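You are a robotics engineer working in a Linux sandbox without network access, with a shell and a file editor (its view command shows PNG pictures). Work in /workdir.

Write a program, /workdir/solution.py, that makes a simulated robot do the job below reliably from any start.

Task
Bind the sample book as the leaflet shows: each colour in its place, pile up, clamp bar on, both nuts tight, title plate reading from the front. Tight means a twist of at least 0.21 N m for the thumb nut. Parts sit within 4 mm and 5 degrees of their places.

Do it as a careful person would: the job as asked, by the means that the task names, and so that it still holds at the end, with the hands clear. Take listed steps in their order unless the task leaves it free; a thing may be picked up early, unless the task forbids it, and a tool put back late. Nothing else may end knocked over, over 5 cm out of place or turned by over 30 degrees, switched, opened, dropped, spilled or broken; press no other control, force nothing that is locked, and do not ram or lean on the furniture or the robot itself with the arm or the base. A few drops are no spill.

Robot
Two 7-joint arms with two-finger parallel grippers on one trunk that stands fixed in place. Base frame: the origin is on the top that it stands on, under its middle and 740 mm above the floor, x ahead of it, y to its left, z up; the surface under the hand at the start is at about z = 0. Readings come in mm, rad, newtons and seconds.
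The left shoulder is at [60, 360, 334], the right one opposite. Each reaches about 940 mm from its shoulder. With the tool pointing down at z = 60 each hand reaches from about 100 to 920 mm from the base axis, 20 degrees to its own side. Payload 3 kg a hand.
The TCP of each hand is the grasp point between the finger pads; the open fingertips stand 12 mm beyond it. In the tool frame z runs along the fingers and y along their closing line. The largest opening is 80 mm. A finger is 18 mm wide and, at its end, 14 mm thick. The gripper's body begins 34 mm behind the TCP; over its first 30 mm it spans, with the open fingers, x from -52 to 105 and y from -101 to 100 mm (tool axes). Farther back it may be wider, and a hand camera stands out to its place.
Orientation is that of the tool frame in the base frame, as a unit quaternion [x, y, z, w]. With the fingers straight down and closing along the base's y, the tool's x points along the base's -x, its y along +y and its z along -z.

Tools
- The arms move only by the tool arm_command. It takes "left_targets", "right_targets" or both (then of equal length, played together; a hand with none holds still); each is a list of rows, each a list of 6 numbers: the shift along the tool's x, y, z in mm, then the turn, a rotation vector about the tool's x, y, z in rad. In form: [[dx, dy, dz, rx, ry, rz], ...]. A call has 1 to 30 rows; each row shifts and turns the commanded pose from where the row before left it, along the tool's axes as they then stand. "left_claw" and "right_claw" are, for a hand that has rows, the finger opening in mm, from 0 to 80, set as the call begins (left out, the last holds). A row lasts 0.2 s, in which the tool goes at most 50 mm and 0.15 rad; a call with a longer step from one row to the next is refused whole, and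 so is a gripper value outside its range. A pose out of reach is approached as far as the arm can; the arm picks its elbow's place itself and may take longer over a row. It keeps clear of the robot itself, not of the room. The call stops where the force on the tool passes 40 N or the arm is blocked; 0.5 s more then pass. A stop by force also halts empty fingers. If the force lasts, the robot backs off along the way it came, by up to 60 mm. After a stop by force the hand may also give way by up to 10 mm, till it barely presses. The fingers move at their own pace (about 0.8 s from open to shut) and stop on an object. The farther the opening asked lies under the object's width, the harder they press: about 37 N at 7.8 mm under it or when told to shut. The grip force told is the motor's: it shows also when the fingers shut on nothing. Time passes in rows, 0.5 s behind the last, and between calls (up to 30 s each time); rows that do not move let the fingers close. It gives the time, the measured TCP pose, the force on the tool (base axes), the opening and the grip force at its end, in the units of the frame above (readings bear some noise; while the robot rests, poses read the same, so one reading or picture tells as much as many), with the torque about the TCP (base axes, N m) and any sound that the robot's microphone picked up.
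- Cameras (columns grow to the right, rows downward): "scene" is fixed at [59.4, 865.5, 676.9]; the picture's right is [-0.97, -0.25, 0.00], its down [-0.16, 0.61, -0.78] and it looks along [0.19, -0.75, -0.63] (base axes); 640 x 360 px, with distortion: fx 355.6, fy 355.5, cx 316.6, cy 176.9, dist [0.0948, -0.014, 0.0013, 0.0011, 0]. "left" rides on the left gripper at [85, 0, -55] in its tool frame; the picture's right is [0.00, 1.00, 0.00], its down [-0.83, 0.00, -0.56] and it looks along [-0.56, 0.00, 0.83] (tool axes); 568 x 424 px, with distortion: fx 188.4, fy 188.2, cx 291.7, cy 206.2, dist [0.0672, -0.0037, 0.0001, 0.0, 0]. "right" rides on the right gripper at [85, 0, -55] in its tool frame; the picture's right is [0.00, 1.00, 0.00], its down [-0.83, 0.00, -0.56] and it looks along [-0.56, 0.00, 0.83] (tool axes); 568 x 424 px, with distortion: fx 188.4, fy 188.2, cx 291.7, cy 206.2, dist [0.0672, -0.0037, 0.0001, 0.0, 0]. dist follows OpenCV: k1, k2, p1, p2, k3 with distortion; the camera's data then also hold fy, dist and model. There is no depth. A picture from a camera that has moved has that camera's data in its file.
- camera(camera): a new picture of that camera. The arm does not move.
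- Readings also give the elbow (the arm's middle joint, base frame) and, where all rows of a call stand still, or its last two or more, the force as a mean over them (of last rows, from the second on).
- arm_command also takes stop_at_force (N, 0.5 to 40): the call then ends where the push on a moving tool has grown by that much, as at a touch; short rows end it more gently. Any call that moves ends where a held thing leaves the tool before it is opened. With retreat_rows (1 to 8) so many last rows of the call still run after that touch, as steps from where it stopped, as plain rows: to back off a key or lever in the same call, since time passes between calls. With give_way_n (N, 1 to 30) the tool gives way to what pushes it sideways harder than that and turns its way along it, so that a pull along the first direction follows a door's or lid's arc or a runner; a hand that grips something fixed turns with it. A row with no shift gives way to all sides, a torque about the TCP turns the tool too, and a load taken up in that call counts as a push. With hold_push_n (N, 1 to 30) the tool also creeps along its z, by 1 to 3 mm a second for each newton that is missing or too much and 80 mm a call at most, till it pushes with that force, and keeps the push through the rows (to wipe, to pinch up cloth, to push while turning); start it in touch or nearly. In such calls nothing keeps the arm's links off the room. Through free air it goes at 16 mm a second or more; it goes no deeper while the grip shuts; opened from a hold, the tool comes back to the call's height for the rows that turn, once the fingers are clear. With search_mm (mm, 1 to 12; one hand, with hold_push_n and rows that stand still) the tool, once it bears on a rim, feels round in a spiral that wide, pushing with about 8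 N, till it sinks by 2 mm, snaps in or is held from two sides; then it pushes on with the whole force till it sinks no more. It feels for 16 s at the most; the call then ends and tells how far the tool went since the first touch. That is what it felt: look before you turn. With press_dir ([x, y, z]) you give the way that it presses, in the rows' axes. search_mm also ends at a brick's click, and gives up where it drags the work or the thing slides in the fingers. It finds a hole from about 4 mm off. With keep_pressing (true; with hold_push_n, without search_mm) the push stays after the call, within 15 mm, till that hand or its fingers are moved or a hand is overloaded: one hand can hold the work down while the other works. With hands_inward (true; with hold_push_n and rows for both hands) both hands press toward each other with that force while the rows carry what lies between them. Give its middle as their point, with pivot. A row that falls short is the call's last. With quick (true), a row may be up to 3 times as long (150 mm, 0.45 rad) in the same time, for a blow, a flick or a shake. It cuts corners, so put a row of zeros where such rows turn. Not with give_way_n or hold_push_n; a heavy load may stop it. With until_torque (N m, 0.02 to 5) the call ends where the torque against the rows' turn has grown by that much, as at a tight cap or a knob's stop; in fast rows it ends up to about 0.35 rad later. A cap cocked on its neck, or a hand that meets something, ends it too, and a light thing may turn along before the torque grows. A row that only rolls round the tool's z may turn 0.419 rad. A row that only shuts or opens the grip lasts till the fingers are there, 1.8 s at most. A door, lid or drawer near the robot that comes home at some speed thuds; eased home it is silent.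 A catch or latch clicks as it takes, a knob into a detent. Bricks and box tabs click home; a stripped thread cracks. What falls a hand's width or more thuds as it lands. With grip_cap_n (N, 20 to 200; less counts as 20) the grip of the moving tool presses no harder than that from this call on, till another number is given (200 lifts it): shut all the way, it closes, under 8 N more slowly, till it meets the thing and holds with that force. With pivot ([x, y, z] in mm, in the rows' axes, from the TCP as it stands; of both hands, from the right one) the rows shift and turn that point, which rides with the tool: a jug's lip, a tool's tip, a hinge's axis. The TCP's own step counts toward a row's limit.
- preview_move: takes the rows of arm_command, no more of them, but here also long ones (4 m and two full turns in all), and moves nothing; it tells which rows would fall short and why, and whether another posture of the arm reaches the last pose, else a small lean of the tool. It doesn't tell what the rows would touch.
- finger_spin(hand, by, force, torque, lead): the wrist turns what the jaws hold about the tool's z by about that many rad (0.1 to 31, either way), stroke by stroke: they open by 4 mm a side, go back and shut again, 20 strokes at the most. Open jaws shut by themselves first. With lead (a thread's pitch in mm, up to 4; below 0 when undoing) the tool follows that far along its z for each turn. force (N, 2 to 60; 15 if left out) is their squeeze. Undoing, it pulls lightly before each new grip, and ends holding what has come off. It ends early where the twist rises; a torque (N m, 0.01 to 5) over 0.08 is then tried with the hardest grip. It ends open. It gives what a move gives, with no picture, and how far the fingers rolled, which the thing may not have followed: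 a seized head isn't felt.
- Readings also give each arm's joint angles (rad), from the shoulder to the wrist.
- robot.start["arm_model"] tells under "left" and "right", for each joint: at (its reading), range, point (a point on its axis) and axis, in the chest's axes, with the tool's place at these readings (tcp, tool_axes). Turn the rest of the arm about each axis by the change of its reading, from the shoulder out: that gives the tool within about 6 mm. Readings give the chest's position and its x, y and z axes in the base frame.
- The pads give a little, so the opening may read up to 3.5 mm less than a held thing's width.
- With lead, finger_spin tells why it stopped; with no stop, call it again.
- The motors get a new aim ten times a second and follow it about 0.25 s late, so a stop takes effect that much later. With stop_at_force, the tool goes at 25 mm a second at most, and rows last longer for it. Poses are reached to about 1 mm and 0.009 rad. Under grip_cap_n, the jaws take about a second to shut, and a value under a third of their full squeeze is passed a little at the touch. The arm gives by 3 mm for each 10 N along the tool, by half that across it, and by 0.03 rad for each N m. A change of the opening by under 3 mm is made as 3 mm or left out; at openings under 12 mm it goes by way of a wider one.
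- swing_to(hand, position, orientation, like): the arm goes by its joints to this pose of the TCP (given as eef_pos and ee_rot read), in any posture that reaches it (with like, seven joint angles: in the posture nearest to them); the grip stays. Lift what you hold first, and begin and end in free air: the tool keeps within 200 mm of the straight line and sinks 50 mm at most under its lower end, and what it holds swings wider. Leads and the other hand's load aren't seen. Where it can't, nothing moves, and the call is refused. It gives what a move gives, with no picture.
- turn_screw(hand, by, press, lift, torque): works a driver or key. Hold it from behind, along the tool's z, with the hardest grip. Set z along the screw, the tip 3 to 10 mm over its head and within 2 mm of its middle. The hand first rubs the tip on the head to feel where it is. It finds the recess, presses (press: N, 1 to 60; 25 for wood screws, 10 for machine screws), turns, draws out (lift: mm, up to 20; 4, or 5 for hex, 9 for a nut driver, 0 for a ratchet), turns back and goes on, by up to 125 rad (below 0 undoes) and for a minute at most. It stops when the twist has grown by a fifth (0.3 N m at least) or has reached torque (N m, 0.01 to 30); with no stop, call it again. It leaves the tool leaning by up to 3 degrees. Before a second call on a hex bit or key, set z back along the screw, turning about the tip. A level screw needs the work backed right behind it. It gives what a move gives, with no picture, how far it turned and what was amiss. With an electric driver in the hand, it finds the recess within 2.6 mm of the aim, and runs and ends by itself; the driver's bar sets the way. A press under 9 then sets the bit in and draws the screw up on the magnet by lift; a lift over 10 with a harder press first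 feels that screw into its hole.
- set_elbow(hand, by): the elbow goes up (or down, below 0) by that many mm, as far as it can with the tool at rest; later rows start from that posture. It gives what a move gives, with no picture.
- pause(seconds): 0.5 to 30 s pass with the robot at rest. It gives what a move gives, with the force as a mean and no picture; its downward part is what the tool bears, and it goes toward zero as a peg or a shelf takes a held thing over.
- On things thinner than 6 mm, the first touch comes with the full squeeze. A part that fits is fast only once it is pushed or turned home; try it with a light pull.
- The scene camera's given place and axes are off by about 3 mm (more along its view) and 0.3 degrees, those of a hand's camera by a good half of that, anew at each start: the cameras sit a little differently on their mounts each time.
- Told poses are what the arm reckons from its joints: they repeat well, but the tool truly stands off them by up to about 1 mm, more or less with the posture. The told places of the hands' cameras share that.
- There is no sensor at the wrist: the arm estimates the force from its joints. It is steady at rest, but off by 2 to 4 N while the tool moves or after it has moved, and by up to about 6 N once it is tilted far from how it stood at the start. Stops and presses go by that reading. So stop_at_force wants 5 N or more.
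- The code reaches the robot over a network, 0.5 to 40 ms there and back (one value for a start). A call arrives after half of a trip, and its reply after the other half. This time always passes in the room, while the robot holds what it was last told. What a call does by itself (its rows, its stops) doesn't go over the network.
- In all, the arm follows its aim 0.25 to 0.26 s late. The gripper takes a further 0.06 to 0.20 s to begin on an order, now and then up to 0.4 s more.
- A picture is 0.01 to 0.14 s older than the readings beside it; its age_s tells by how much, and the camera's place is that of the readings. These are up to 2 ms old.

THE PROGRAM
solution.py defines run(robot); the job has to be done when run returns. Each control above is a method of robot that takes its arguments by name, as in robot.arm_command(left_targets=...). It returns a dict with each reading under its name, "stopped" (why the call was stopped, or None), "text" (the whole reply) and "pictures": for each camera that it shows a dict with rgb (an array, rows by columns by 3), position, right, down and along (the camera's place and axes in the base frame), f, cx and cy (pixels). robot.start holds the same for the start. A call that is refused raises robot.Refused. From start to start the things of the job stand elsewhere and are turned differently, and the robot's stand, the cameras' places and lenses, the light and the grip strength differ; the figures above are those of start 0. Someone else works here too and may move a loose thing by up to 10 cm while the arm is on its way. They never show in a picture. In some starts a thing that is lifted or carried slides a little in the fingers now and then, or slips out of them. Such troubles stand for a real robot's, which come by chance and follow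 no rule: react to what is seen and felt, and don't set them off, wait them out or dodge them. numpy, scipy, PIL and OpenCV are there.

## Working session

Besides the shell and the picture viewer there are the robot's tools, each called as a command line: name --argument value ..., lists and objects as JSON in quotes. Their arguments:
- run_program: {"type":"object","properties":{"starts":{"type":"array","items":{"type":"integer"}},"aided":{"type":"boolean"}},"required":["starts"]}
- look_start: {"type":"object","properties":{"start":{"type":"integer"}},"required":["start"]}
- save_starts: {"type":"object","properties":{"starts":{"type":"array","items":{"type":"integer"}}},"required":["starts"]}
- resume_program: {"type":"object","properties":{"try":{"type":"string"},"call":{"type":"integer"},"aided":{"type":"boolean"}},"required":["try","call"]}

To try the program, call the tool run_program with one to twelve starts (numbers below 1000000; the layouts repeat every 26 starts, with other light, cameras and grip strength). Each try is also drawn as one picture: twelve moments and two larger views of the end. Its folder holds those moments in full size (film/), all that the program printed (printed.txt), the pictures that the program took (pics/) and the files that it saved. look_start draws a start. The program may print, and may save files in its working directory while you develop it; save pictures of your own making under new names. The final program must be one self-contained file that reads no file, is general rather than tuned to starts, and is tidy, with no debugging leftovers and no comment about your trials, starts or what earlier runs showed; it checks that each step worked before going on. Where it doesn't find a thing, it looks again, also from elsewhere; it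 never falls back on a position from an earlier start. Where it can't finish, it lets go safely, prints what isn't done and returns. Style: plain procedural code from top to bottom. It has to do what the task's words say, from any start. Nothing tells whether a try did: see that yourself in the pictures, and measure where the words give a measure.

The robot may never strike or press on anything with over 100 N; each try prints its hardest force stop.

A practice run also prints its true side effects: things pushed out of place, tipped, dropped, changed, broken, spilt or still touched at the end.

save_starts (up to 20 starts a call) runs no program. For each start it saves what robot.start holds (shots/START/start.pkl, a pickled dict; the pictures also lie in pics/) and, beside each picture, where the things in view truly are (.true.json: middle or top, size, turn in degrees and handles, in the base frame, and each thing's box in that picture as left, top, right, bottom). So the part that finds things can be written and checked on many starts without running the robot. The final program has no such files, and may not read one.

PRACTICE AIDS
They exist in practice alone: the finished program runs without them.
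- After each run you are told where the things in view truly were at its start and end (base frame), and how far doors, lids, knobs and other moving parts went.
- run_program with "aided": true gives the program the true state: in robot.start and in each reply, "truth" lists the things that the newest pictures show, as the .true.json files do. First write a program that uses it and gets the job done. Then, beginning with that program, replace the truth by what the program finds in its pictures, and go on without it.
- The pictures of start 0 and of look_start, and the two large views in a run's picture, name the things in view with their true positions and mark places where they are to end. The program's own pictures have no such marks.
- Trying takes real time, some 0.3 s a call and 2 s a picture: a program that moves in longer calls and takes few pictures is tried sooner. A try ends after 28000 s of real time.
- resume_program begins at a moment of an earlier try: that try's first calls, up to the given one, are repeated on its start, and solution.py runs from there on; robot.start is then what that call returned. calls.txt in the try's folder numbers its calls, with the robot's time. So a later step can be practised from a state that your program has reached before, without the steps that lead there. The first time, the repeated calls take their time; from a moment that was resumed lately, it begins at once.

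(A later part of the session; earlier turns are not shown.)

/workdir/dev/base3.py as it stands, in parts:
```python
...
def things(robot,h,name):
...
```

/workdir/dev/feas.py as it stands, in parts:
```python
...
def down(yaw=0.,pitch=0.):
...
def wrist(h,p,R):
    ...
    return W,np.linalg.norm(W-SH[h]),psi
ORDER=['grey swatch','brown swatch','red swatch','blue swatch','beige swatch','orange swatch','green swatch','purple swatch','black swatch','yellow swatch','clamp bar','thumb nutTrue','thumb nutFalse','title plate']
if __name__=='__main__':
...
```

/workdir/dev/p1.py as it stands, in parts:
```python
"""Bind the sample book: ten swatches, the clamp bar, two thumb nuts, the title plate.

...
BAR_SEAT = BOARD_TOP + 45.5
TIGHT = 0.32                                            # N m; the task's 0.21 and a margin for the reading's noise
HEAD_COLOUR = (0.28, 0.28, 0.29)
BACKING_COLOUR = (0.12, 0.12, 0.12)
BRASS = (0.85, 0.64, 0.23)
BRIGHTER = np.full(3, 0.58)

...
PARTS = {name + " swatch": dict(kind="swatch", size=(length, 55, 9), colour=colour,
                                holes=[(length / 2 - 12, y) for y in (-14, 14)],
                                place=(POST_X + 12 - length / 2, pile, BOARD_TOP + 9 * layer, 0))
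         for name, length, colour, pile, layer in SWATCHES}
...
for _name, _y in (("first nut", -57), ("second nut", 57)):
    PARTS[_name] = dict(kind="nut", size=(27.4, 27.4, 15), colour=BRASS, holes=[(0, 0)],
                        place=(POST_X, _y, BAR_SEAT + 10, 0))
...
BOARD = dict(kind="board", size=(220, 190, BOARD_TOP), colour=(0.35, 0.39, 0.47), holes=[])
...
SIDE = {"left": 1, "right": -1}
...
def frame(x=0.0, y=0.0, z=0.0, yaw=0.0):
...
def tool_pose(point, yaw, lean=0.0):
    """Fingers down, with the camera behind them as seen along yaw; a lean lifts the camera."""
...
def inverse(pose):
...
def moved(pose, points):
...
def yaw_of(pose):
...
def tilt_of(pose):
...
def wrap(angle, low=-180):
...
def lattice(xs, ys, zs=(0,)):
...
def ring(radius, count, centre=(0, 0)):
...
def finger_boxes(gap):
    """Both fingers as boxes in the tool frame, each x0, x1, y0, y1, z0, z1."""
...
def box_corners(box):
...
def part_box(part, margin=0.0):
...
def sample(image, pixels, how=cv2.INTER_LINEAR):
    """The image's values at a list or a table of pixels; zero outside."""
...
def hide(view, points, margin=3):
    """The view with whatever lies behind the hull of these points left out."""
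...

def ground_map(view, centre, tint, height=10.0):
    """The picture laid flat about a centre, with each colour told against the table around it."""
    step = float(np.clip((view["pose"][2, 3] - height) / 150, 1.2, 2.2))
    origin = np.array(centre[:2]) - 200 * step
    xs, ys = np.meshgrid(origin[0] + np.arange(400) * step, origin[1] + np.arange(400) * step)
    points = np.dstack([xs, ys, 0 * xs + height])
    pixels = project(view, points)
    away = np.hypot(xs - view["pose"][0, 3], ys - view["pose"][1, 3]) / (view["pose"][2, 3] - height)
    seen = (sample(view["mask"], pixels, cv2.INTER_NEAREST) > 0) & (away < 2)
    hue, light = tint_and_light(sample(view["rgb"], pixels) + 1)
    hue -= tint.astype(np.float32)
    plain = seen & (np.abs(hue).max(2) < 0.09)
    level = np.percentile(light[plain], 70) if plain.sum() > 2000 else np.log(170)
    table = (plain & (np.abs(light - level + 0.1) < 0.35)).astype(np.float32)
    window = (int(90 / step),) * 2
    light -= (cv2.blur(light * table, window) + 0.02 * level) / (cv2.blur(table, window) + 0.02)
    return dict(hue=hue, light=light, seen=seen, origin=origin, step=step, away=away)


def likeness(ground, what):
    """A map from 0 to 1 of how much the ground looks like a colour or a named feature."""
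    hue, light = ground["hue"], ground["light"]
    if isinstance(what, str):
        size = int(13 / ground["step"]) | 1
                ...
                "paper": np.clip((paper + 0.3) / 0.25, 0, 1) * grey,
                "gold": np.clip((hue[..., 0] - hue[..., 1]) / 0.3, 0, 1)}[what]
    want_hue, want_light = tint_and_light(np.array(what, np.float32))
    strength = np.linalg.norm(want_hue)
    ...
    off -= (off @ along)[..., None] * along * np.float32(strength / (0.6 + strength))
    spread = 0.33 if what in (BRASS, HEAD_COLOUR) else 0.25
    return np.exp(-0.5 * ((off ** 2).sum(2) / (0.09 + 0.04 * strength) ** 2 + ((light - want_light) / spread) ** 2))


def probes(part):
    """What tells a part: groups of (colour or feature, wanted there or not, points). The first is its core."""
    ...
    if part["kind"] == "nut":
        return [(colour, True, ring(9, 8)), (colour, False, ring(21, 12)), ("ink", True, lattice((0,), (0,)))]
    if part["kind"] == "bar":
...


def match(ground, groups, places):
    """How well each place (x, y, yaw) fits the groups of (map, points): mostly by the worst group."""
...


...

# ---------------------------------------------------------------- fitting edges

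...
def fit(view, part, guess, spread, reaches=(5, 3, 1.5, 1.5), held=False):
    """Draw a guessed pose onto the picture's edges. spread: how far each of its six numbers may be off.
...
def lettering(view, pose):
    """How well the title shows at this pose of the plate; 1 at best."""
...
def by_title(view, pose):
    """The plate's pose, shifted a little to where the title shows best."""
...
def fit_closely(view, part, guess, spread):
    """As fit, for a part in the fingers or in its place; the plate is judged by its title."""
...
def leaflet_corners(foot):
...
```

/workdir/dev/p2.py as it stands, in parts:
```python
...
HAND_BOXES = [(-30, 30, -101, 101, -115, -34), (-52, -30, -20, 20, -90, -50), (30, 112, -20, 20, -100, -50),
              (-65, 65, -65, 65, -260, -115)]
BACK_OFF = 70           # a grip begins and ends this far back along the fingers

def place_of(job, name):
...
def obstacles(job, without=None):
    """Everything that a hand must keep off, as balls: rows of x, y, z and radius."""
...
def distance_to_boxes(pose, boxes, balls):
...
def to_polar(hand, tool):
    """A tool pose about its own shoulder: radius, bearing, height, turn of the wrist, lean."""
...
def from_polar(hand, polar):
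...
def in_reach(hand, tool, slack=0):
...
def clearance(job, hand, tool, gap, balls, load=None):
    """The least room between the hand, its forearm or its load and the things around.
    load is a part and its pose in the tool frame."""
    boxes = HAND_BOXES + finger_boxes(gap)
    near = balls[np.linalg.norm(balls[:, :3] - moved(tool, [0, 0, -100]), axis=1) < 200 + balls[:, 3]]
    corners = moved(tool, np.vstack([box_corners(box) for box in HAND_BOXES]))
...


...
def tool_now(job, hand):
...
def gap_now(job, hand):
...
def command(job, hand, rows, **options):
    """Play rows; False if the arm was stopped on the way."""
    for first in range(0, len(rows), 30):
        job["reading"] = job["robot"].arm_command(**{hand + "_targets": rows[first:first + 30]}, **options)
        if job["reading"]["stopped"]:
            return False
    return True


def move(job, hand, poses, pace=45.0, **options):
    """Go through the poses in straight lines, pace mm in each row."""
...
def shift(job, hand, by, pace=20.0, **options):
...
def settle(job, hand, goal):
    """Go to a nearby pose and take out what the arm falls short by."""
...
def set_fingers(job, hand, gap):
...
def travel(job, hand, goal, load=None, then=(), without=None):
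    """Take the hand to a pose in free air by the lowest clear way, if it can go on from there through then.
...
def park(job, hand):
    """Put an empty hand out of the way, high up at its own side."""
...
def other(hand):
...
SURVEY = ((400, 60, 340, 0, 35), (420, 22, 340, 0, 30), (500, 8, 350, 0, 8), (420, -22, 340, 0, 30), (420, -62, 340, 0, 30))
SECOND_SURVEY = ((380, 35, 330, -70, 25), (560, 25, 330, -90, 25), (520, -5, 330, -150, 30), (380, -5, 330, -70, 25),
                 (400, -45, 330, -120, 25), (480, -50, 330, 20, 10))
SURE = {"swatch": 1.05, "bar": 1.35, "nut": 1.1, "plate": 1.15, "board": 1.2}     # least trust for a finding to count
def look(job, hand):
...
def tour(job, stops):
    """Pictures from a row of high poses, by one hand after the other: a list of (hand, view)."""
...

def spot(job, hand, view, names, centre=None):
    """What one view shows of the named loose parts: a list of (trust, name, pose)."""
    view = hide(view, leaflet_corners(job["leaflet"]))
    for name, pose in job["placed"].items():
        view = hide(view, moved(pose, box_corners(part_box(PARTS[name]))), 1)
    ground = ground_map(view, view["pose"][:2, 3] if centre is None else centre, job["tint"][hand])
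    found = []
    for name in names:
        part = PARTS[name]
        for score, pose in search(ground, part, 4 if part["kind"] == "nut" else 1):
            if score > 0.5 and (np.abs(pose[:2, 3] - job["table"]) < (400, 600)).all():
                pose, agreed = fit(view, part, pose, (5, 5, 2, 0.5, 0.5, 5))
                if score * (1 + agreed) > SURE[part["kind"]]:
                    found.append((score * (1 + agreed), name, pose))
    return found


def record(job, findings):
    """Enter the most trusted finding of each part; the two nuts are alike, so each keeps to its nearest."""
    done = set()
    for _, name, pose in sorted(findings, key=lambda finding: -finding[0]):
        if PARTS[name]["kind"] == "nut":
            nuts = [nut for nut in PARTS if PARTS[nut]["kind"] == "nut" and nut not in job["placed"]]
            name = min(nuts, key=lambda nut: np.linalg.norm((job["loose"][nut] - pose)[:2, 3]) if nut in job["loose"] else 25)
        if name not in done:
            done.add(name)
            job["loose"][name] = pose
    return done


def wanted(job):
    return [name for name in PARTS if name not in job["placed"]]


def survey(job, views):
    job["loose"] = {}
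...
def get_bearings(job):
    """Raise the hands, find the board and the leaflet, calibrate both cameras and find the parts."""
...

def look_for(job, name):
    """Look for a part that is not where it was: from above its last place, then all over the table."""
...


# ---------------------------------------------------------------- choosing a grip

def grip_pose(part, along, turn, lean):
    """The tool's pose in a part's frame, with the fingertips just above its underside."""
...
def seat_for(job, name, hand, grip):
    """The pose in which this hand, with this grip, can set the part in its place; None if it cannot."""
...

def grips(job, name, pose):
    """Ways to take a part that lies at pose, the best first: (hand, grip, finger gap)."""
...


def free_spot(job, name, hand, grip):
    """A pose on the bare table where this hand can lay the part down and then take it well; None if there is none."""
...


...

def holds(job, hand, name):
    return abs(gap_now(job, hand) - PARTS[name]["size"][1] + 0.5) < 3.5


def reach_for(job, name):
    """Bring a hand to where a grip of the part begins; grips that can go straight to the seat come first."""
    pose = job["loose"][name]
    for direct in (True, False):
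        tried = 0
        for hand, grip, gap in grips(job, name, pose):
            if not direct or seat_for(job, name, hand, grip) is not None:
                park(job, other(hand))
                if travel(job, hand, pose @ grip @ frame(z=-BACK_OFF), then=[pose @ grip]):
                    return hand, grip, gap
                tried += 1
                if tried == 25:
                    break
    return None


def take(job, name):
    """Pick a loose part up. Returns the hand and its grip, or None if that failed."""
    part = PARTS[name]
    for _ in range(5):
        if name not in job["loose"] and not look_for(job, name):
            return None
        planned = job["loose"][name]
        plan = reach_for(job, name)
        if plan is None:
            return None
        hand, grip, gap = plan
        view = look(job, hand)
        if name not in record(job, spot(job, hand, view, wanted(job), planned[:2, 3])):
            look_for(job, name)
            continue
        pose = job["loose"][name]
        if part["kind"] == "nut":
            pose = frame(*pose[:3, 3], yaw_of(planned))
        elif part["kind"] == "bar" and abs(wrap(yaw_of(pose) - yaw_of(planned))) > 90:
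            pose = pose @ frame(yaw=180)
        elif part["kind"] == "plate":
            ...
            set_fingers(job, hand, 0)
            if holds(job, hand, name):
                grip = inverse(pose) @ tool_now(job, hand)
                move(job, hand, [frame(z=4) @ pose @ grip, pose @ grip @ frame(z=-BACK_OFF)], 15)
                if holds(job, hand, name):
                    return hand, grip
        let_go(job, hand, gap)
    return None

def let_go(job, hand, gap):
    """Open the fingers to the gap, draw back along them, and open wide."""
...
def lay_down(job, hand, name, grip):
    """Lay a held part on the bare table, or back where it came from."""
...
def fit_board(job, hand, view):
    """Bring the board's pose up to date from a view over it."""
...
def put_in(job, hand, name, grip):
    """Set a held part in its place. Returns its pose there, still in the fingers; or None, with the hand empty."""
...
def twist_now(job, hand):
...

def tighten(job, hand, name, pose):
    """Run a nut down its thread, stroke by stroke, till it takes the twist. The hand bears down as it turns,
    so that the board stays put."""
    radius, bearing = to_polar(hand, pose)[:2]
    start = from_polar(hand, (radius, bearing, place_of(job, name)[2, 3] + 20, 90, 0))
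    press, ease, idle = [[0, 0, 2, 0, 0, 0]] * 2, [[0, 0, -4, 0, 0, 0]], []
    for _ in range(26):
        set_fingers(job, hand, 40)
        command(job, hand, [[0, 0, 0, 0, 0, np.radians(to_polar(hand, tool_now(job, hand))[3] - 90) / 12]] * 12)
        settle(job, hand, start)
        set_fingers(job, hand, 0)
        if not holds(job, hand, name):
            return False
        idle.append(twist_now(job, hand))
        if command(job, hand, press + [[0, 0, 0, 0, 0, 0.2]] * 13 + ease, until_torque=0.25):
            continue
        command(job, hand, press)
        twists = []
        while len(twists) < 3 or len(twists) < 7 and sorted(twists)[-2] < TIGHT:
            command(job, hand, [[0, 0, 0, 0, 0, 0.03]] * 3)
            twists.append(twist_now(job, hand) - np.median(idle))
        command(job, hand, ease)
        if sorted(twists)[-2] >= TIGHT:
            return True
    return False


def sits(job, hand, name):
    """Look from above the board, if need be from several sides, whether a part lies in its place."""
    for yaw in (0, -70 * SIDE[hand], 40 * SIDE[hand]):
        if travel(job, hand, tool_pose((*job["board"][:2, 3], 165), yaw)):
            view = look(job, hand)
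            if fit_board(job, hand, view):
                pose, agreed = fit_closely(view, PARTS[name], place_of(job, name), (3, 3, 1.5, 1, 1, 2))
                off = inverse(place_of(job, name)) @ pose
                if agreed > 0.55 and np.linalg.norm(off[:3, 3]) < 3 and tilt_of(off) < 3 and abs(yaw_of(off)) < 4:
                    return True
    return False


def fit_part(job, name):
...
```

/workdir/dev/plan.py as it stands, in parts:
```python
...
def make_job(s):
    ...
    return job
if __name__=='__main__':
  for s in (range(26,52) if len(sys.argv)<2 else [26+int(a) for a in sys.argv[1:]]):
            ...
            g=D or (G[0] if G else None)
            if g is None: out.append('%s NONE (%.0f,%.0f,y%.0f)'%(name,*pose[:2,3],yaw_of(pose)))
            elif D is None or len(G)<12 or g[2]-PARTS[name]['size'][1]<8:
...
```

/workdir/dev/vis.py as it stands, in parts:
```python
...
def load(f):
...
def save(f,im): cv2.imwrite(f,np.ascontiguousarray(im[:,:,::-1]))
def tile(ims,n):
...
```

```bash
cd /workdir/dev; cat > t12.py <<'E'
from plan import *
CASES=[(5,'beige swatch'),(9,'purple swatch'),(15,'title plate'),(16,'yellow swatch'),(17,'grey swatch'),(21,'purple swatch'),(22,'yellow swatch'),(25,'red swatch')]
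def state(L,name):
    job=make_job(26+L)
    for n in PARTS:
        if n==name: break
        job['loose'].pop(n,None);job['placed'][n]=place_of(job,n)
    return job
def canvas(job,name,extra=(),tools=()):
    c=job['loose'][name][:2,3];S=0.8;im=np.full((400,320,3),255,np.uint8)
    P=lambda p:np.column_stack([160-(p[:,1]-c[1])*S,200-(p[:,0]-c[0])*S]).round().astype(np.int32)
    def box(pose,b,col,t=1): cv2.polylines(im,[cv2.convexHull(P(moved(pose,box_corners(b))))],True,col,t)
    for x,y,r in((60,360,101),(60,-360,101),(0,0,33)): cv2.circle(im,tuple(int(v) for v in P(np.array([[x,y]]))[0]),int(r*S),(120,120,120),2)
    box(job['board'],part_box(BOARD),(0,0,200),2);cv2.polylines(im,[cv2.convexHull(P(leaflet_corners(job['leaflet'])))],True,(0,0,0),2)
    for n,p in {**job['loose'],**job['placed']}.items(): box(p,part_box(PARTS[n]),(255,0,0) if n==name else (0,150,0),2 if n==name else 1)
    for p in extra: box(p,part_box(PARTS[name]),(255,150,0))
    for t in tools:
        for b in HAND_BOXES[:3]+finger_boxes(0)[::3]: box(t,b,(200,0,200))
    im[:,-1]=0;im[-1]=0
    return im
if __name__=='__main__':
    ims=[]
    for L,name in CASES:
        im=canvas(state(L,name),name);cv2.putText(im,'L%d'%L,(5,20),0,.6,(0,0,0));ims.append(im)
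    vis.save('a.png',vis.tile(ims,4))
E
python3 t12.py
```

```text
(no output)
```

View /workdir/dev/a.png

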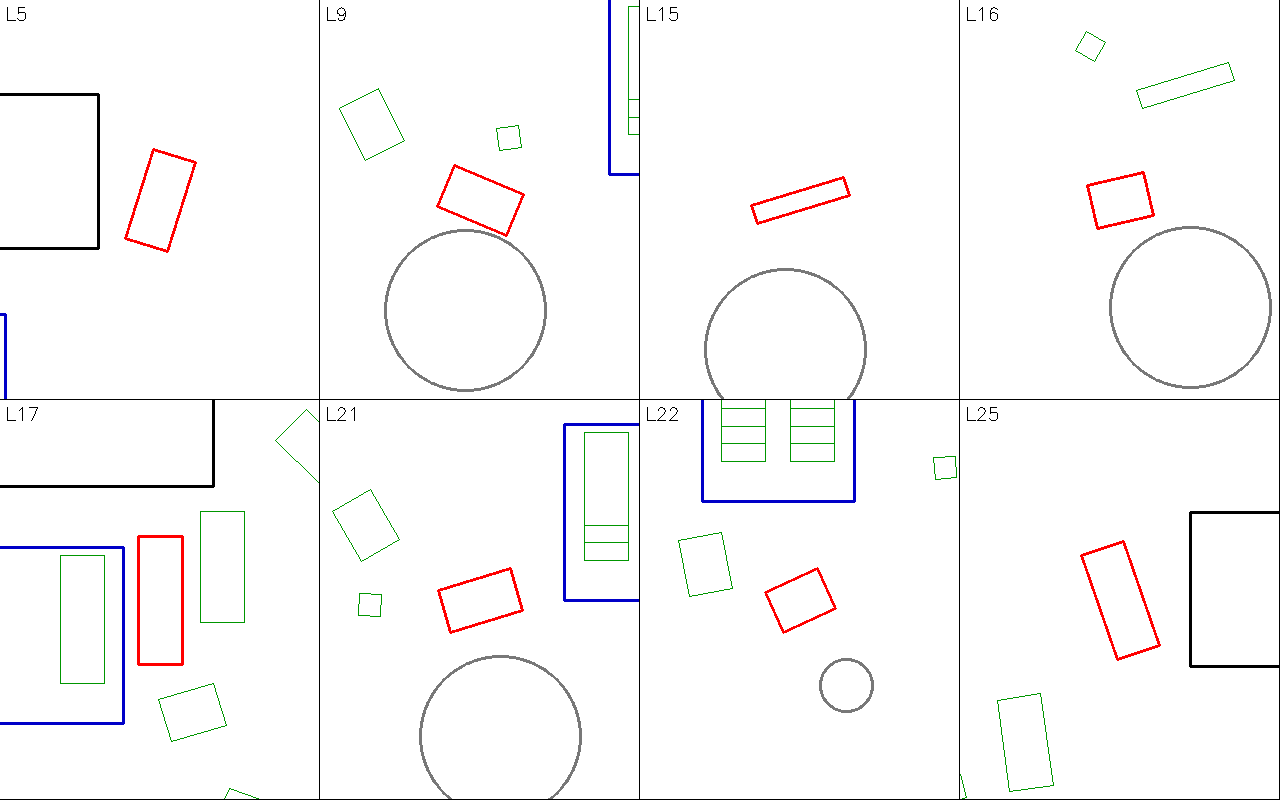

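```bash
cd /workdir/dev; cp p1.py p1_026.bak; cp p2.py p2_026.bak; python3 - <<'E'
s=open('p1.py').read()
s=s.replace('''    return dict(hue=hue, light=light, seen=seen, origin=origin, step=step, away=away)''',
'''    return dict(hue=hue, light=light, seen=seen, origin=origin, step=step, eye=view["pose"][:3, 3] - [0, 0, height])''')
s=s.replace('''def ground_map(view, centre, tint, height=10.0):
    """The picture laid flat about a centre, with each colour told against the table around it."""
''','''def ground_map(view, centre, tint):
    """The picture laid flat about a centre, with each colour told against the table around it."""
    height = 10.0
''')
s=s.replace('''                "gold": np.clip((hue[..., 0] - hue[..., 1]) / 0.3, 0, 1)}[what]''',
'''                "gold": np.clip((hue[..., 0] - hue[..., 1]) / 0.3, 0, 1),
                "brass": np.clip((-hue[..., 1] - 0.2) / 0.25, 0, 1) * np.clip(3 - np.abs(hue[..., 0] - 0.2) / 0.13, 0, 1)}[what]''')
s=s.replace("spread = 0.33 if what in (BRASS, HEAD_COLOUR) else 0.25","spread = 0.33 if what == HEAD_COLOUR else 0.25")
s=s.replace('BRASS = (0.85, 0.64, 0.23)\n','').replace(' colour=BRASS,','')
s=s.replace('''        return [(colour, True, ring(9, 8)), (colour, False, ring(21, 12)), ("ink", True, lattice((0,), (0,)))]''',
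'''        return [("brass", True, ring(9, 12)), ("brass", False, ring(21, 12))]''')
a=s.index('def match('); b=s.index('# ---------------------------------------------------------------- fitting edges')
s=s[:a]+'''def stand(ground, part, places):
    """Poses for rows of: x and y where the middle of the part's top shows in the map,
    the height of its lowest corner, yaw, pitch and roll."""
    poses = np.tile(np.eye(4), (len(places), 1, 1))
    poses[:, :3, :3] = Rotation.from_euler("ZYX", places[:, 3:], degrees=True).as_matrix()
    rise = places[:, 2] + np.abs(poses[:, 2, :2]) @ part["size"][:2] / 2
    eye = ground["eye"]
    poses[:, :2, 3] = eye[:2] + (places[:, :2] - eye[:2]) * (1 - rise / eye[2])[:, None] - poses[:, :2, 2] * part["size"][2]
    poses[:, 2, 3] = rise
    return poses


def match(ground, part, groups, places):
    """How well each place fits the groups of (map, points): mostly by the worst group."""
    poses, eye = stand(ground, part, places).astype(np.float32), ground["eye"]
    middles = poses[:, :3, 3] + (poses[:, :3, 2] - [0, 0, 1]) * part["size"][2] - eye
    fits = []
    for image, points in groups:
        rays = poses[:, :3, :3] @ points.T.astype(np.float32) + middles[..., None].astype(np.float32)
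        spots = (rays[:, :2] / rays[:, 2:]).transpose(0, 2, 1) * np.float32(-eye[2] / ground["step"])
        fits.append(sample(image, spots + ((eye[:2] - ground["origin"]) / ground["step"]).astype(np.float32)).mean(1))
    return 0.5 * np.min(fits, 0) + 0.5 * np.prod(fits, 0) ** (1 / len(fits))


def scan(ground, part):
    """Try a part flat at every yaw wherever its core colour shows: (groups, places, scores)."""
    groups = []
    for what, wanted, points in probes(part):
        image = likeness(ground, what)
        groups.append((np.where(ground["seen"], image if wanted else 1 - image, 0.2 if wanted else 0.7).astype(np.float32), points))
    core, points = groups[0]
    size = 5 if part["kind"] == "bar" else 0.7 * part["size"][1]
    lure = cv2.blur(core, (max(1, int(size / ground["step"])),) * 2)
    lure -= 0.4 * cv2.blur(core, (int(4 * size / ground["step"]),) * 2)
    stride = max(1, round(part["size"][1] / 7 / ground["step"])) if part["kind"] != "bar" else 2
    lure = lure[::stride, ::stride]
    rows, columns = np.unravel_index(np.argsort(-lure, None)[:400], lure.shape)
    anchors = ground["origin"] + np.column_stack([columns, rows]) * stride * ground["step"]
    yaws = {"nut": [0], "board": np.arange(-44, 45, 4), "bar": np.arange(0, 360, 2.5)}.get(part["kind"], np.arange(0, 360, 5))
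    places = np.vstack([np.column_stack([anchors - moved(frame(yaw=yaw), points.mean(0))[:2],
                                         np.tile([0, yaw, 0, 0], (len(anchors), 1))]) for yaw in yaws])
    return groups, places, np.concatenate([match(ground, part, groups, some) for some in np.array_split(places, 4)])


def search(ground, part, count=1):
    """The best few places of a part that lies flat on the table, as (score, pose)."""
    groups, places, scores = scan(ground, part)
    steps = np.zeros((125, 6))
    steps[:, [0, 1, 3]] = lattice(np.arange(-2, 3), np.arange(-2, 3), np.arange(-2, 3) * (part["kind"] != "nut"))
    found = []
    for _ in range(count + 2):
        start = place = places[scores.argmax()]
        for scale in (3, 3, 2, 2, 1):
            near = place + steps * scale
            fits = match(ground, part, groups, near)
            place = near[fits > fits.max() - 0.005].mean(0)
        found.append((float(fits.max()), stand(ground, part, place[None])[0]))
        scores[(np.hypot(*(places[:, :2] - start[:2]).T) < 26) & (np.abs(wrap(places[:, 3] - start[3])) < 60)] = 0
    return sorted(found, key=lambda entry: -entry[0])[:count]


def search_askew(ground, part):
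    """Likely poses of a part that may lie on other things and be tilted, as (score, pose)."""
    groups, places, scores = scan(ground, part)
    dice, jitter = np.random.default_rng(0), np.array([4, 4, 22, 4, 12, 10])
    for scale in (1, 1, 0.8, 0.6, 0.5, 0.4, 0.3):
        best = np.argsort(-scores)[:250]
        places = np.repeat(places[best], 24, 0) + dice.normal(size=(24 * len(best), 6)) * jitter * scale
        places[:, 2] = np.minimum(np.abs(places[:, 2]), 70)
        scores = match(ground, part, groups, places) - np.hypot(places[:, 4], places[:, 5]) / 500
    best = np.argsort(-scores)[:160:8]
    return list(zip(scores[best], stand(ground, part, places[best])))


'''+s[b:]
open('p1.py','w').write(s)
E
sed -n 1,60p t3.py
```

```text
from t1 import *
import pickle
NAME={'first nut':'thumb nutTrue','second nut':'thumb nutFalse'}
def run(s):
    D=vis.rundir(s);T=vis.truth(s);t0=time.time();out=[]
    M,tint,B,F=pickle.load(open(f'cache/{s}.pkl','rb'))
    V=[(h,getview(D+f's_{h}{i}.pkl',h,M[h])) for i in range(5) for h in SIDE]
    C=[getview(D+f'c_{h}{i}.pkl',h,M[h]) for i in range(3) for h in SIDE]
    F=find_leaflet([v for h,v in V]+C,B)
    out.append('leaf %s'%(None if F is None else np.round(F[:2,3]-T['leaflet']['centre'][:2]+[96.5,0],0)))
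    F=frame(T['leaflet']['centre'][0]-96.5,T['leaflet']['centre'][1])
    res={k:[] for k in PARTS if k!='second nut'}
    for n,(h,v) in enumerate(V):
        v=hide(v,leaflet_corners(F))
        g=ground_map(v,v['pose'][:2,3],tint[h])
        for k in res:
            for sc,P in search(g,PARTS[k],2 if 'nut' in k else 1):
                d=np.abs(P[:2,3]-B[:2,3])
                if d[0]>400 or d[1]>600: continue
                q=0
                if sc>.3: P,q=fit(v,PARTS[k],P,[5,5,1,.5,.5,5],(3,1.5))
                ts=[NAME['first nut'],NAME['second nut']] if 'nut' in k else [k]
                e=[np.linalg.norm((tpose(T[t])-P)[:2,3]) for t in ts];t=ts[int(np.argmin(e))]
                a=0 if 'nut' in k else abs(wrap(yaw_of(P)-yaw_of(tpose(T[t]))))
                if 'swatch' not in k: a=min(a,180-a)
                res[k].append((sc,q,min(e),a,t,n,P[:2,3].round(),title_reads(v,P if abs(wrap(yaw_of(P)-T[k]['yaw']))<90 else P@frame(yaw=180)) if k=='title plate' and min(e)<5 else 0))
    pickle.dump(res,open(f'cache/res{s}.pkl','wb'))
    return '%d %s %.0fs'%(s,' '.join(out),time.time()-t0)
def report():
    R={s:pickle.load(open(f'cache/res{s}.pkl','rb')) for s in range(26,52)}
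    for k in R[26]:
        rows=[]
        for s in R:
            for t in sorted({r[4] for r in R[s][k]}) or [k]:
                good=[r for r in R[s][k] if r[4]==t and r[2]<8 and r[3]<10];bad=[r for r in R[s][k] if not(r[2]<8 and r[3]<10)]
                g=max(good,key=lambda r:r[0]*(1+r[1]),default=(0,0,0,0));b=max(bad,key=lambda r:r[0]*(1+r[1]),default=(0,0,0,0))
                rows.append((s,*g[:4],*b[:3]))
        a=np.array(rows)
        w=a[np.argsort(a[:,1]*(1+a[:,2]))[:2]];b=a[np.argsort(-a[:,5]*(1+a[:,6]))[:2]]
        print('%-14s med %.2f q%.2f err max %.1f %.1f | worst'%(k,np.median(a[:,1]),np.median(a[:,2]),a[:,3].max(),a[:,4].max()),*['%d:%.2f/%.2f'%tuple(r[:3]) for r in w],'| false',*['%d:%.2f/%.2f e%d'%(r[0],*r[5:8]) for r in b])
    print(np.percentile([r[7] for s in R for r in R[s]['title plate'] if r[7]],[0,5,25,50,100]).round(2))
if __name__=='__main__':
    import multiprocessing as mp
    print(*mp.Pool(2).map(run,range(26,52)),sep='; ');report()
```

```bash
cd /workdir/dev; python3 - <<'E'
s=open('p2.py').read()

# --- command: refusals
s=s.replace('''    for first in range(0, len(rows), 30):
        job["reading"] = job["robot"].arm_command(**{hand + "_targets": rows[first:first + 30]}, **options)
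        if job["reading"]["stopped"]:''','''    for first in range(0, len(rows), 30):
        try:
            job["reading"] = job["robot"].arm_command(**{hand + "_targets": rows[first:first + 30]}, **options)
        except job["robot"].Refused:
            return False
        if job["reading"]["stopped"]:''')

# --- spot
a=s.index('def spot('); b=s.index('def record(')
s=s[:a]+'''def spot(job, hand, view, names, centre=None):
    """What one view shows of the named parts that lie flat on the table: a list of (trust, name, pose)."""
    view = hide(view, leaflet_corners(job["leaflet"]))
    for name, pose in job["placed"].items():
        view = hide(view, moved(pose, box_corners(part_box(PARTS[name]))), 1)
    eye = view["pose"][:3, 3]
    ground = ground_map(view, eye if centre is None else centre, job["tint"][hand])
    found = []
    for name in names:
        part = PARTS[name]
        for score, pose in search(ground, part, 4 if part["kind"] == "nut" else 1):
            if score > 0.5 and (np.abs(pose[:2, 3] - job["table"]) < (400, 600)).all():
                pose, agreed = fit(view, part, pose, (5, 5, 2, 0.5, 0.5, 5))
                if score * (1 + agreed) > SURE[part["kind"]] and abs(pose[2, 3]) < 4.5:
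                    x, y, _ = eye + (pose[:3, 3] - eye) * eye[2] / (eye[2] - pose[2, 3])
                    found.append((score * (1 + agreed), name, frame(x, y, 0, yaw_of(pose))))
    return found


def spot_askew(job, hand, view, name, centre):
    """As spot, for one part that may have fallen onto other things."""
    part, found = PARTS[name], []
    view = hide(view, leaflet_corners(job["leaflet"]))
    for twin, pose in {**job["loose"], **job["placed"]}.items():
        if twin != name and PARTS[twin]["kind"] == part["kind"] == "nut":
            view = hide(view, moved(pose, box_corners(part_box(part))), 1)
    for score, pose in search_askew(ground_map(view, centre, job["tint"][hand]), part):
        if score > 0.35 and (np.abs(pose[:2, 3] - job["table"]) < (400, 600)).all():
            pose, agreed = fit(view, part, pose, (10, 10, 12, 6, 6, 6), (8, 5, 3, 1.5, 1.5))
            if agreed > 0.55 and pose[2, 3] > -4 and tilt_of(pose) < 50:
                found.append((0.5 * score + 1.2 * agreed, name, pose))
    return found


'''+s[b:]

a=s.index('def look_for('); b=s.index('# ---------------------------------------------------------------- choosing a grip')
s=s[:a]+'''def see(job, hand, name, centre):
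    """Take a picture and enter what it shows. False if the named part is not among that."""
    view = look(job, hand)
    findings = spot(job, hand, view, wanted(job), centre)
    if name not in record(job, [finding for finding in findings if finding[0] > 1.55]):
        if name not in record(job, findings + spot_askew(job, hand, view, name, centre)):
            return False
    if PARTS[name]["kind"] == "plate":
        both_ways = [by_title(view, job["loose"][name] @ frame(yaw=turn)) for turn in (0, 180)]
        job["loose"][name] = max(both_ways, key=lambda pose: lettering(view, pose))
    return True


def look_for(job, name):
    """Look for a part that is not where it was: from above its last place, over the board, then all over the table."""
    for last in (job["loose"].pop(name, job["board"]), job["board"]):
        hand = "left" if last[1, 3] > 0 else "right"
        park(job, other(hand))
        radius, bearing = to_polar(hand, last)[:2]
        for turn, height in ((0, 190), (-90, 190), (70, 200), (-160, 290)):
            polar = (np.clip(radius, 360, 520), bearing, height + max(360 - radius, 0) / 3, turn * SIDE[hand], 15)
            if travel(job, hand, from_polar(hand, polar)) and see(job, hand, name, last[:2, 3]):
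                return True
    views = []
    for stops in (SURVEY, SECOND_SURVEY):
        views += tour(job, stops)
        survey(job, views)
        if name in job["loose"]:
            return True
    return False


'''+s[b:]

a=s.index('def grips('); b=s.index('def free_spot(')
s=s[:a]+'''def strain(hand, tool):
    """A small cost for a far reach or a much turned wrist."""
    radius, _, _, turn, _ = to_polar(hand, tool)
    return max(radius - 450, 0) / 250 + abs(turn) / 250


def grips(job, name, pose):
    """Ways to take a part that lies at pose, the best first: (hand, grip, finger gap, None)."""
    part, balls = PARTS[name], obstacles(job, name)
    length, width, _ = part["size"]
    nut = part["kind"] == "nut"
    options = []
    for hand, turn, lean, share in itertools.product(SIDE, range(0, 360, 15) if nut else (0, 180), (0, 8, 15, -8, -15, 23, 30, 40),
                                                     (0,) if nut else np.linspace(-1, 1, 9)):
        grip = grip_pose(part, share * (length / 2 - 11), turn, lean)
        if in_reach(hand, pose @ grip) and in_reach(hand, pose @ grip @ frame(z=-BACK_OFF)):
            options.append((abs(lean) / 8 + 3 * abs(share) + strain(hand, pose @ grip), hand, grip))
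    for spare, room in ((20, 5), (12, 3), (7, 1.2)):
        for cost, hand, grip in sorted(options, key=lambda option: option[0]):
            if (cost < 2 or spare < 20) and all(
                    clearance(job, hand, pose @ grip @ frame(z=-back), width + spare, balls) > room for back in (0, 25, BACK_OFF)):
                yield hand, grip, width + spare, None


def shoved(part, pose, contact, way, distance):
    """The poses, 5 mm apart, through which a part slides when a fingertip pushes its contact point along the way."""
    drag = (0.4 * np.hypot(*part["size"][:2])) ** 2
    arm, way, poses = np.array([-contact[1], contact[0]]), pose[:2, :2] @ way[:2], []
    for _ in range(distance // 5):
        slide = np.linalg.solve(np.eye(2) + np.outer(arm, arm) / drag, 5 * way @ pose[:2, :2])
        pose = pose @ frame(*slide, 0, np.degrees(arm @ slide / drag))
        poses.append(pose)
    return poses


def fingertip_poses(job, name, pose, contact, way, distance):
    """How shut fingers can stand beside a part to push it: (hand, tool in the part's frame), the best first."""
    options, everything, others = [], obstacles(job), obstacles(job, name)
    for hand, turn, lean in itertools.product(SIDE, range(0, 360, 45), (0, 15, 30, -15)):
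        ahead, aside = np.abs(way @ frame(yaw=turn)[:3, :2])
        tip = contact - way * (ahead * (9 + abs(lean) / 5) + 14.5 * aside + 7) + [0, 0, 3 + abs(lean) / 7]
        touch = tool_pose(tip, turn, lean) @ frame(z=-12)
        before = [pose @ touch @ frame(z=-back) for back in (0, 25, BACK_OFF)]
        after = [pose @ frame(*way * far) @ touch @ frame(z=-back) for far in (distance / 2, distance + 7) for back in (0, 40)]
        if all(in_reach(hand, tool) and clearance(job, hand, tool, 0, balls) > 3
               for tools, balls in ((before, everything), (after, others)) for tool in tools):
            options.append((abs(lean) / 15 + turn % 90 / 30 + strain(hand, before[0]), hand, touch))
    return [option[1:] for option in sorted(options, key=lambda option: option[0])]


def shoves(job, name, pose):
    """Ways to push a part out of a tight spot, the most helpful first: (hand, tool in the part's frame, 0, stroke)."""
    part, balls = PARTS[name], obstacles(job, name)
    balls[:, 3] = balls[:, 3].clip(0, 85)
    half, box = np.array(part["size"]) / 2, [(*part_box(part)[:4], 3, 40)]
    room, options = min(distance_to_boxes(pose, box, balls) - 1, 3), []
    for (axis, sign, share), distance in itertools.product(itertools.product((0, 1), (1, -1), (0, 1, -1)), (20, 40, 65)):
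        if share and half[1 - axis] < 20:
            continue
        way = np.eye(3)[axis] * sign
        contact = np.eye(3)[1 - axis] * share * (half[1 - axis] - 10) - way * half[axis]
        path = shoved(part, pose, contact, way, distance)
        if (all(distance_to_boxes(each, box, balls) > room for each in path)
                and (np.abs(path[-1][:2, 3] - job["table"]) < (340, 540)).all()):
            freedom = sum(gap - part["size"][1] > 8 for _, _, gap, _ in itertools.islice(grips(job, name, path[-1]), 30))
            space = np.linalg.norm(balls[:, :3] - moved(path[-1], [0, 0, 40]), axis=1) - balls[:, 3]
            options.append((distance / 20 - freedom - space.min() / 10, contact, way, distance))
    for _, contact, way, distance in sorted(options, key=lambda option: option[0]):
        for hand, touch in fingertip_poses(job, name, pose, contact, way, distance)[:4]:
            yield hand, touch, 0, way * (distance + 7)


'''+s[b:]

a=s.index('def holds('); b=s.index('def let_go(')
s=s[:a]+'''def holds(job, hand, name):
    return abs(gap_now(job, hand) - PARTS[name]["size"][1] + 0.5) < 3.5


def reach_for(job, name, hemmed_in):
    """Bring a hand to where a grip of the part begins. Grips that can go straight to the seat come first,
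    then any grip, then a shove. Returns that plan, or None."""
    pose = job["loose"][name]
    direct = (plan for plan in grips(job, name, pose) if seat_for(job, name, *plan[:2]) is not None)
    choices = [direct, grips(job, name, pose), shoves(job, name, pose)]
    for plans in choices[::-1] if hemmed_in else choices:
        for hand, grip, gap, stroke in itertools.islice(plans, 25):
            park(job, other(hand))
            onward = [pose @ grip] + ([] if stroke is None else [pose @ frame(*stroke) @ grip])
            if travel(job, hand, pose @ grip @ frame(z=-BACK_OFF), then=onward):
                return hand, grip, gap, stroke
    return None


def turned_like(name, pose, planned):
    """The pose of a nut or the bar, which are the same when turned, nearest to the planned one."""
    turn = wrap(yaw_of(planned) - yaw_of(pose))
    return pose @ frame(yaw={"nut": turn, "bar": 180 * round(turn / 180)}.get(PARTS[name]["kind"], 0))


def take(job, name):
    """Pick a loose part up. Returns the hand and its grip, or None if that failed."""
    part, misses_in_a_row = PARTS[name], 0
    for _ in range(10):
        planned = job["loose"][name]
        plan = reach_for(job, name, misses_in_a_row >= 2)
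        if plan is None:
            return None
        hand, grip, gap, stroke = plan
        if not see(job, hand, name, planned[:2, 3]):
            if not look_for(job, name):
                return None
            if np.linalg.norm((job["loose"][name] - planned)[:3, 3]) > 5 or not travel(job, hand, planned @ grip @ frame(z=-BACK_OFF)):
                continue
        job["loose"][name] = pose = turned_like(name, job["loose"][name], planned)
        change = inverse(planned) @ pose
        if (np.linalg.norm(change[:3, 3]) > 8 or abs(yaw_of(change)) > 6 or tilt_of(change) > 8
                or clearance(job, hand, pose @ grip, gap, obstacles(job, name)) < 0.5):
            continue
        set_fingers(job, hand, gap)
        arrived = (move(job, hand, [pose @ grip @ frame(z=-BACK_OFF), pose @ grip @ frame(z=-28)], 20, stop_at_force=12)
                   and settle(job, hand, pose @ grip @ frame(z=-22))
                   and move(job, hand, [pose @ grip], 4, stop_at_force=7))
        if arrived and stroke is None:
            set_fingers(job, hand, 0)
            if holds(job, hand, name):
                return lift(job, hand, name, pose)
        elif arrived:
            move(job, hand, [pose @ frame(*stroke) @ grip], 5, stop_at_force=12)
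            shift(job, hand, -5 * pose[:3, :3] @ stroke / np.linalg.norm(stroke), 5)
        let_go(job, hand, gap)
        misses_in_a_row = misses_in_a_row + 1 if stroke is None else 0
        if not see(job, hand, name, pose[:2, 3]) and not look_for(job, name):
            return None
    return None


def lift(job, hand, name, pose):
    """Lift a gripped part from its pose, straight up if it lies on other things.
    Returns the hand and its grip, or None if the part fell."""
    tool = tool_now(job, hand)
    move(job, hand, [frame(z=4) @ tool, frame(z=85) @ tool if pose[2, 3] > 5 else tool @ frame(z=-BACK_OFF)], 15)
    if holds(job, hand, name):
        return hand, inverse(pose) @ tool
    look_below(job, hand, name)
    return None


def look_below(job, hand, name):
    """Open a hand that has lost its part, and look for that below it."""
    job["loose"][name] = frame(*tool_now(job, hand)[:2, 3])
    let_go(job, hand, 80)
    look_for(job, name)


'''+s[b:]
s=s.replace('''    if holds(job, hand, name):
        lay_down(job, hand, name, grip)
    else:
        let_go(job, hand, 80)
    return None
''','''    if holds(job, hand, name):
        lay_down(job, hand, name, grip)
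    else:
        look_below(job, hand, name)
    return None
''')

a=s.index('def tighten(')
s=s[:a]+'''def tighten(job, hand, name, pose):
    """Run a nut down its thread, stroke by stroke, till it takes the twist. The hand bears down as it turns,
    so that the board stays put. False if the twist never came or the nut was not there."""
    radius, bearing = to_polar(hand, pose)[:2]
    start = from_polar(hand, (radius, bearing, place_of(job, name)[2, 3] + 20, 90, 0))
    press, ease, idle, turned = [[0, 0, 2, 0, 0, 0]] * 2, [[0, 0, -4, 0, 0, 0]], [], 0
    while turned < 10 * 360:
        set_fingers(job, hand, 40)
        command(job, hand, [[0, 0, 0, 0, 0, np.radians(to_polar(hand, tool_now(job, hand))[3] - 90) / 12]] * 12)
        settle(job, hand, start)
        set_fingers(job, hand, 0)
        if not holds(job, hand, name):
            return False
        idle.append(twist_now(job, hand))
        if not command(job, hand, press + [[0, 0, 0, 0, 0, 0.2]] * 13 + ease, until_torque=0.25):
            command(job, hand, press)
            twists = []
            while len(twists) < 3 or len(twists) < 8 and 0.13 < np.mean(twists[-3:]) < 0.38:
                command(job, hand, [[0, 0, 0, 0, 0, 0.03]] * 3)
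                twists.append(twist_now(job, hand) - np.median(idle + job["idle"][hand]))
            command(job, hand, ease)
            if np.mean(twists[-4:]) >= TIGHT:
                return True
        turned += max(90 - to_polar(hand, tool_now(job, hand))[3], 60)
    return False


def tighten_again(job, hand, name):
    """Try a nut once more after the other one has been drawn down."""
    radius, bearing = to_polar(hand, place_of(job, name))[:2]
    if not travel(job, hand, from_polar(hand, (radius, bearing, place_of(job, name)[2, 3] + 60, 90, 0))):
        return False
    set_fingers(job, hand, 44)
    tight = shift(job, hand, (0, 0, -38), 5, stop_at_force=7) and tighten(job, hand, name, place_of(job, name))
    let_go(job, hand, 40)
    return tight


def in_place(job, name, pose):
    off = inverse(place_of(job, name)) @ turned_like(name, pose, place_of(job, name))
    return np.linalg.norm(off[:3, 3]) < (3 if PARTS[name]["kind"] == "plate" else 4.5) and tilt_of(off) < 3.5 and abs(yaw_of(off)) < 4


def sits(job, hand, name):
    """Look from above the board, if need be from several sides, whether a part lies in its place."""
    for yaw in (0, -70 * SIDE[hand], 40 * SIDE[hand]):
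        if travel(job, hand, tool_pose((*job["board"][:2, 3], 165), yaw)):
            view = look(job, hand)
            if fit_board(job, hand, view):
                pose, agreed = fit_closely(view, PARTS[name], place_of(job, name), (3, 3, 1, 1, 1, 2))
                if agreed > 0.55 and in_place(job, name, pose):
                    return True
    return False


def fit_part(job, name):
    """Take one part, set it in its place and see that it is there. Returns the hand that did it, or None."""
    part, hand = PARTS[name], "left"
    for _ in range(10):
        if name not in job["loose"] and not look_for(job, name):
            return None
        if not in_place(job, name, job["loose"][name]):
            taken = take(job, name)
            pose = None if taken is None else put_in(job, taken[0], name, taken[1])
            if pose is None:
                continue
            hand = taken[0]
            job["loose"][name] = place_of(job, name)
            tight = part["kind"] != "nut" or tighten(job, hand, name, pose)
            let_go(job, hand, part["size"][1] + 9)
            if not sits(job, hand, name) and not (tight and part["kind"] == "nut"):
                look_for(job, name)
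                continue
        del job["loose"][name]
        job["placed"][name] = place_of(job, name)
        return hand
    return None


def run(robot):
    job = dict(robot=robot, reading=robot.start, mount={hand: np.eye(4) for hand in SIDE}, tint={}, idle={hand: [] for hand in SIDE},
               board=None, leaflet=None, table=None, loose={}, placed={})
    if not get_bearings(job):
        print("Not done: the board or the leaflet was not found, so nothing is bound.")
        return
    faults = []
    for name in PARTS:
        hand = fit_part(job, name)
        if hand is None:
            break
        if name == "second nut":
            faults += [nut + " did not come tight" for nut in ("first nut", name) if not tighten_again(job, hand, nut)]
    for hand in SIDE:
        park(job, hand)
    faults += [name + " is not in" for name in wanted(job)]
    print("Not done: " + "; ".join(faults) + "." if faults else "The sample book is bound.")
'''
s=s.replace('''    boxes = HAND_BOXES + finger_boxes(gap)
''','''    boxes = HAND_BOXES + [(*box[:5], min(box[5], 8.5)) for box in finger_boxes(gap)]     # the tips may come near a surface
''')
open('p2.py','w').write(s)
s=open('p1.py').read()
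s=s.replace("TIGHT = 0.32   ","TIGHT = 0.28   ")
open('p1.py','w').write(s)
E
```

```text
(no output)
```

```bash
cd /workdir/dev; python3 - <<'E'
s=open('p2.py').read()
def rep(a,b,n=1):
    global s
    assert s.count(a)>=1,a
    s=s.replace(a,b)
rep('''                    x, y, _ = eye + (pose[:3, 3] - eye) * eye[2] / (eye[2] - pose[2, 3])
                    found.append((score * (1 + agreed), name, frame(x, y, 0, yaw_of(pose))))
''','''                    found.append((score * (1 + agreed), name, on_table(view, pose)))
''')
rep('''    eye = view["pose"][:3, 3]
    ground = ground_map(view, eye if centre is None else centre, job["tint"][hand])
''','''    ground = ground_map(view, view["pose"][:3, 3] if centre is None else centre, job["tint"][hand])
''')
rep('''def spot(job,''','''def on_table(view, pose):
    """A pose that is near the table, moved along the line of sight to lie flat on it."""
    eye = view["pose"][:3, 3]
    x, y, _ = eye + (pose[:3, 3] - eye) * eye[2] / (eye[2] - pose[2, 3])
    return frame(x, y, 0, yaw_of(pose))


def spot(job,''')
rep('''                found.append((0.5 * score + 1.2 * agreed, name, pose))
''','''                level = pose[2, 3] < 3 and (tilt_of(pose) < 4 or part["kind"] == "nut")
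                found.append((0.5 * score + 1.2 * agreed, name, on_table(view, pose) if level else pose))
''')
rep('''    for _ in range(10):
        planned = job["loose"][name]
        plan = reach_for(job, name, misses_in_a_row >= 2)
        if plan is None:
            return None
''','''    while job["reading"]["clock"] < job["deadline"]:
        planned = job["loose"][name]
        plan = reach_for(job, name, misses_in_a_row >= 2)
        if plan is None:
            look_for(job, name)
            return None
''')
rep("ease, idle, turned = [[0, 0, 2, 0, 0, 0]] * 2, [[0, 0, -4, 0, 0, 0]], [], 0","ease, idle, turned = [[0, 0, 2, 0, 0, 0]] * 2, [[0, 0, -4, 0, 0, 0]], job[\"idle\"][hand], 0")
rep('np.median(idle + job["idle"][hand])','np.median(idle)')
a=s.index('def fit_part('); b=s.index('def run(')
s=s[:a]+'''def fit_part(job, name):
    """Take one part, set it in its place and see that it is there. Returns the hand that did it, or None."""
    part, hand = PARTS[name], "left"
    job["deadline"] = job["reading"]["clock"] + PATIENCE
    while job["reading"]["clock"] < job["deadline"] and (name in job["loose"] or look_for(job, name)):
        if not in_place(job, name, job["loose"][name]):
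            taken = take(job, name)
            pose = None if taken is None else put_in(job, taken[0], name, taken[1])
            if pose is None:
                continue
            hand = taken[0]
            job["loose"][name] = place_of(job, name)
            tight = part["kind"] == "nut" and tighten(job, hand, name, pose)
            let_go(job, hand, part["size"][1] + 9)
            if not sits(job, hand, name) and not tight:
                if look_for(job, name):
                    continue
                job["faults"].append(name + " went in by touch, but is not seen in its place")
        job["loose"].pop(name, None)
        job["placed"][name] = place_of(job, name)
        return hand
    return None


'''+s[b:]
rep("placed={})\n","placed={}, faults=[], deadline=0)\n")
rep('''    faults = []
    for name in PARTS:''','''    for name in PARTS:''')
rep('''            faults += [nut +''','''            job["faults"] += [nut +''')
rep('''    faults += [name + " is not in" for name in wanted(job)]''','''    faults = job["faults"] + [name + " is not in" for name in wanted(job)]''')
rep('''BACK_OFF = 70  ''','''PATIENCE = 700          # seconds that one part may take
BACK_OFF = 70  ''')
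open('p2.py','w').write(s)
s=open('plan.py').read()
s=s.replace("if g is None: out.append('%s NONE (%.0f,%.0f,y%.0f)'%(name,*pose[:2,3],yaw_of(pose)))","if g is None: out.append('%s NONE (%.0f,%.0f,y%.0f)'%(name,*pose[:2,3],yaw_of(pose)))")
open('plan.py','w').write(s)
E
cat > t13.py <<'E'
from t12 import *
ims=[]
for L,name in CASES:
    job=state(L,name);pose=job['loose'][name];t0=time.time();part=PARTS[name]
    n0=len(list(grips(job,name,pose)))
    P=list(itertools.islice(shoves(job,name,pose),1))
    if not P: print(L,'NO SHOVE');ims.append(canvas(job,name));continue
    hand,touch,_,stroke=P[0];way=stroke/np.linalg.norm(stroke);tip=moved(touch,[0,0,12]);half=np.array(part['size'])/2
    contact=np.clip(tip,-half,half);end=shoved(part,pose,contact,way,int(round(np.linalg.norm(stroke)-7)))[-1]
    print(L,'n0',n0,hand,np.round(tip),'turn %.0f lean %.0f'%(yaw_of(touch),to_polar(hand,touch)[4]),stroke,'n after',len(list(grips(job,name,end))),'%.1fs'%(time.time()-t0),np.round(to_polar(hand,pose@touch)))
    ims.append(canvas(job,name,[end],[pose@touch]))
vis.save('a.png',vis.tile(ims,4))
E
export OMP_NUM_THREADS=1; python3 t13.py; python3 - <<'E'
import pickle,glob
for s in (52,53,54):
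    g=[]
    for f in sorted(glob.glob('/workdir/runs/026_start%d/v*.pkl'%s))[:70]:
        d=pickle.load(open(f,'rb'));g.append(d['r'][d['hand']+'_grip_force'])
    print(s,sorted(set(g))[-6:])
E
```

```text
5 n0 0 right [-80.  18.   5.] turn 90 lean -15 [27.  0.  0.] n after 0 6.4s [482.  17.  17.  56. -15.]
9 n0 0 right [-68. -18.   5.] turn 90 lean -15 [27.  0.  0.] n after 0 2.7s [643.  78.  17.  79. -15.]
15 n0 0 left [  0. -31.   5.] turn -90 lean -15 [ 0. 72.  0.] n after 198 1.6s [764. -78.  17. -85. -15.]
16 n0 0 left [-58.   0.   5.] turn 90 lean -15 [72.  0.  0.] n after 140 2.9s [703. -78.  17. -89. -15.]
17 n0 0 right [-96. -18.   3.] turn -0 lean -0 [47.  0.  0.] n after 26 5.7s [366.  51.  15. -51.  -0.]
21 n0 0 left [-37.  50.   7.] turn 90 lean 30 [ -0. -47.  -0.] n after 8 2.2s [226.  20.  18.  -3.  30.]
22 n0 0 right [-58. -18.   3.] turn -90 lean -0 [47.  0.  0.] n after 170 4.4s [462.  89.  15. 116.  -0.]
25 n0 0 left [-90. -18.   5.] turn -90 lean -15 [27.  0.  0.] n after 0 4.8s [484.   9.  17. -80. -15.]
52 [29.6, 29.7, 30.0, 30.1, 30.2, 30.3]
53 [25.5, 25.7, 25.8, 26.0, 26.1, 26.2]
54 [29.6, 29.7, 29.8, 29.9, 30.0, 30.2]
```

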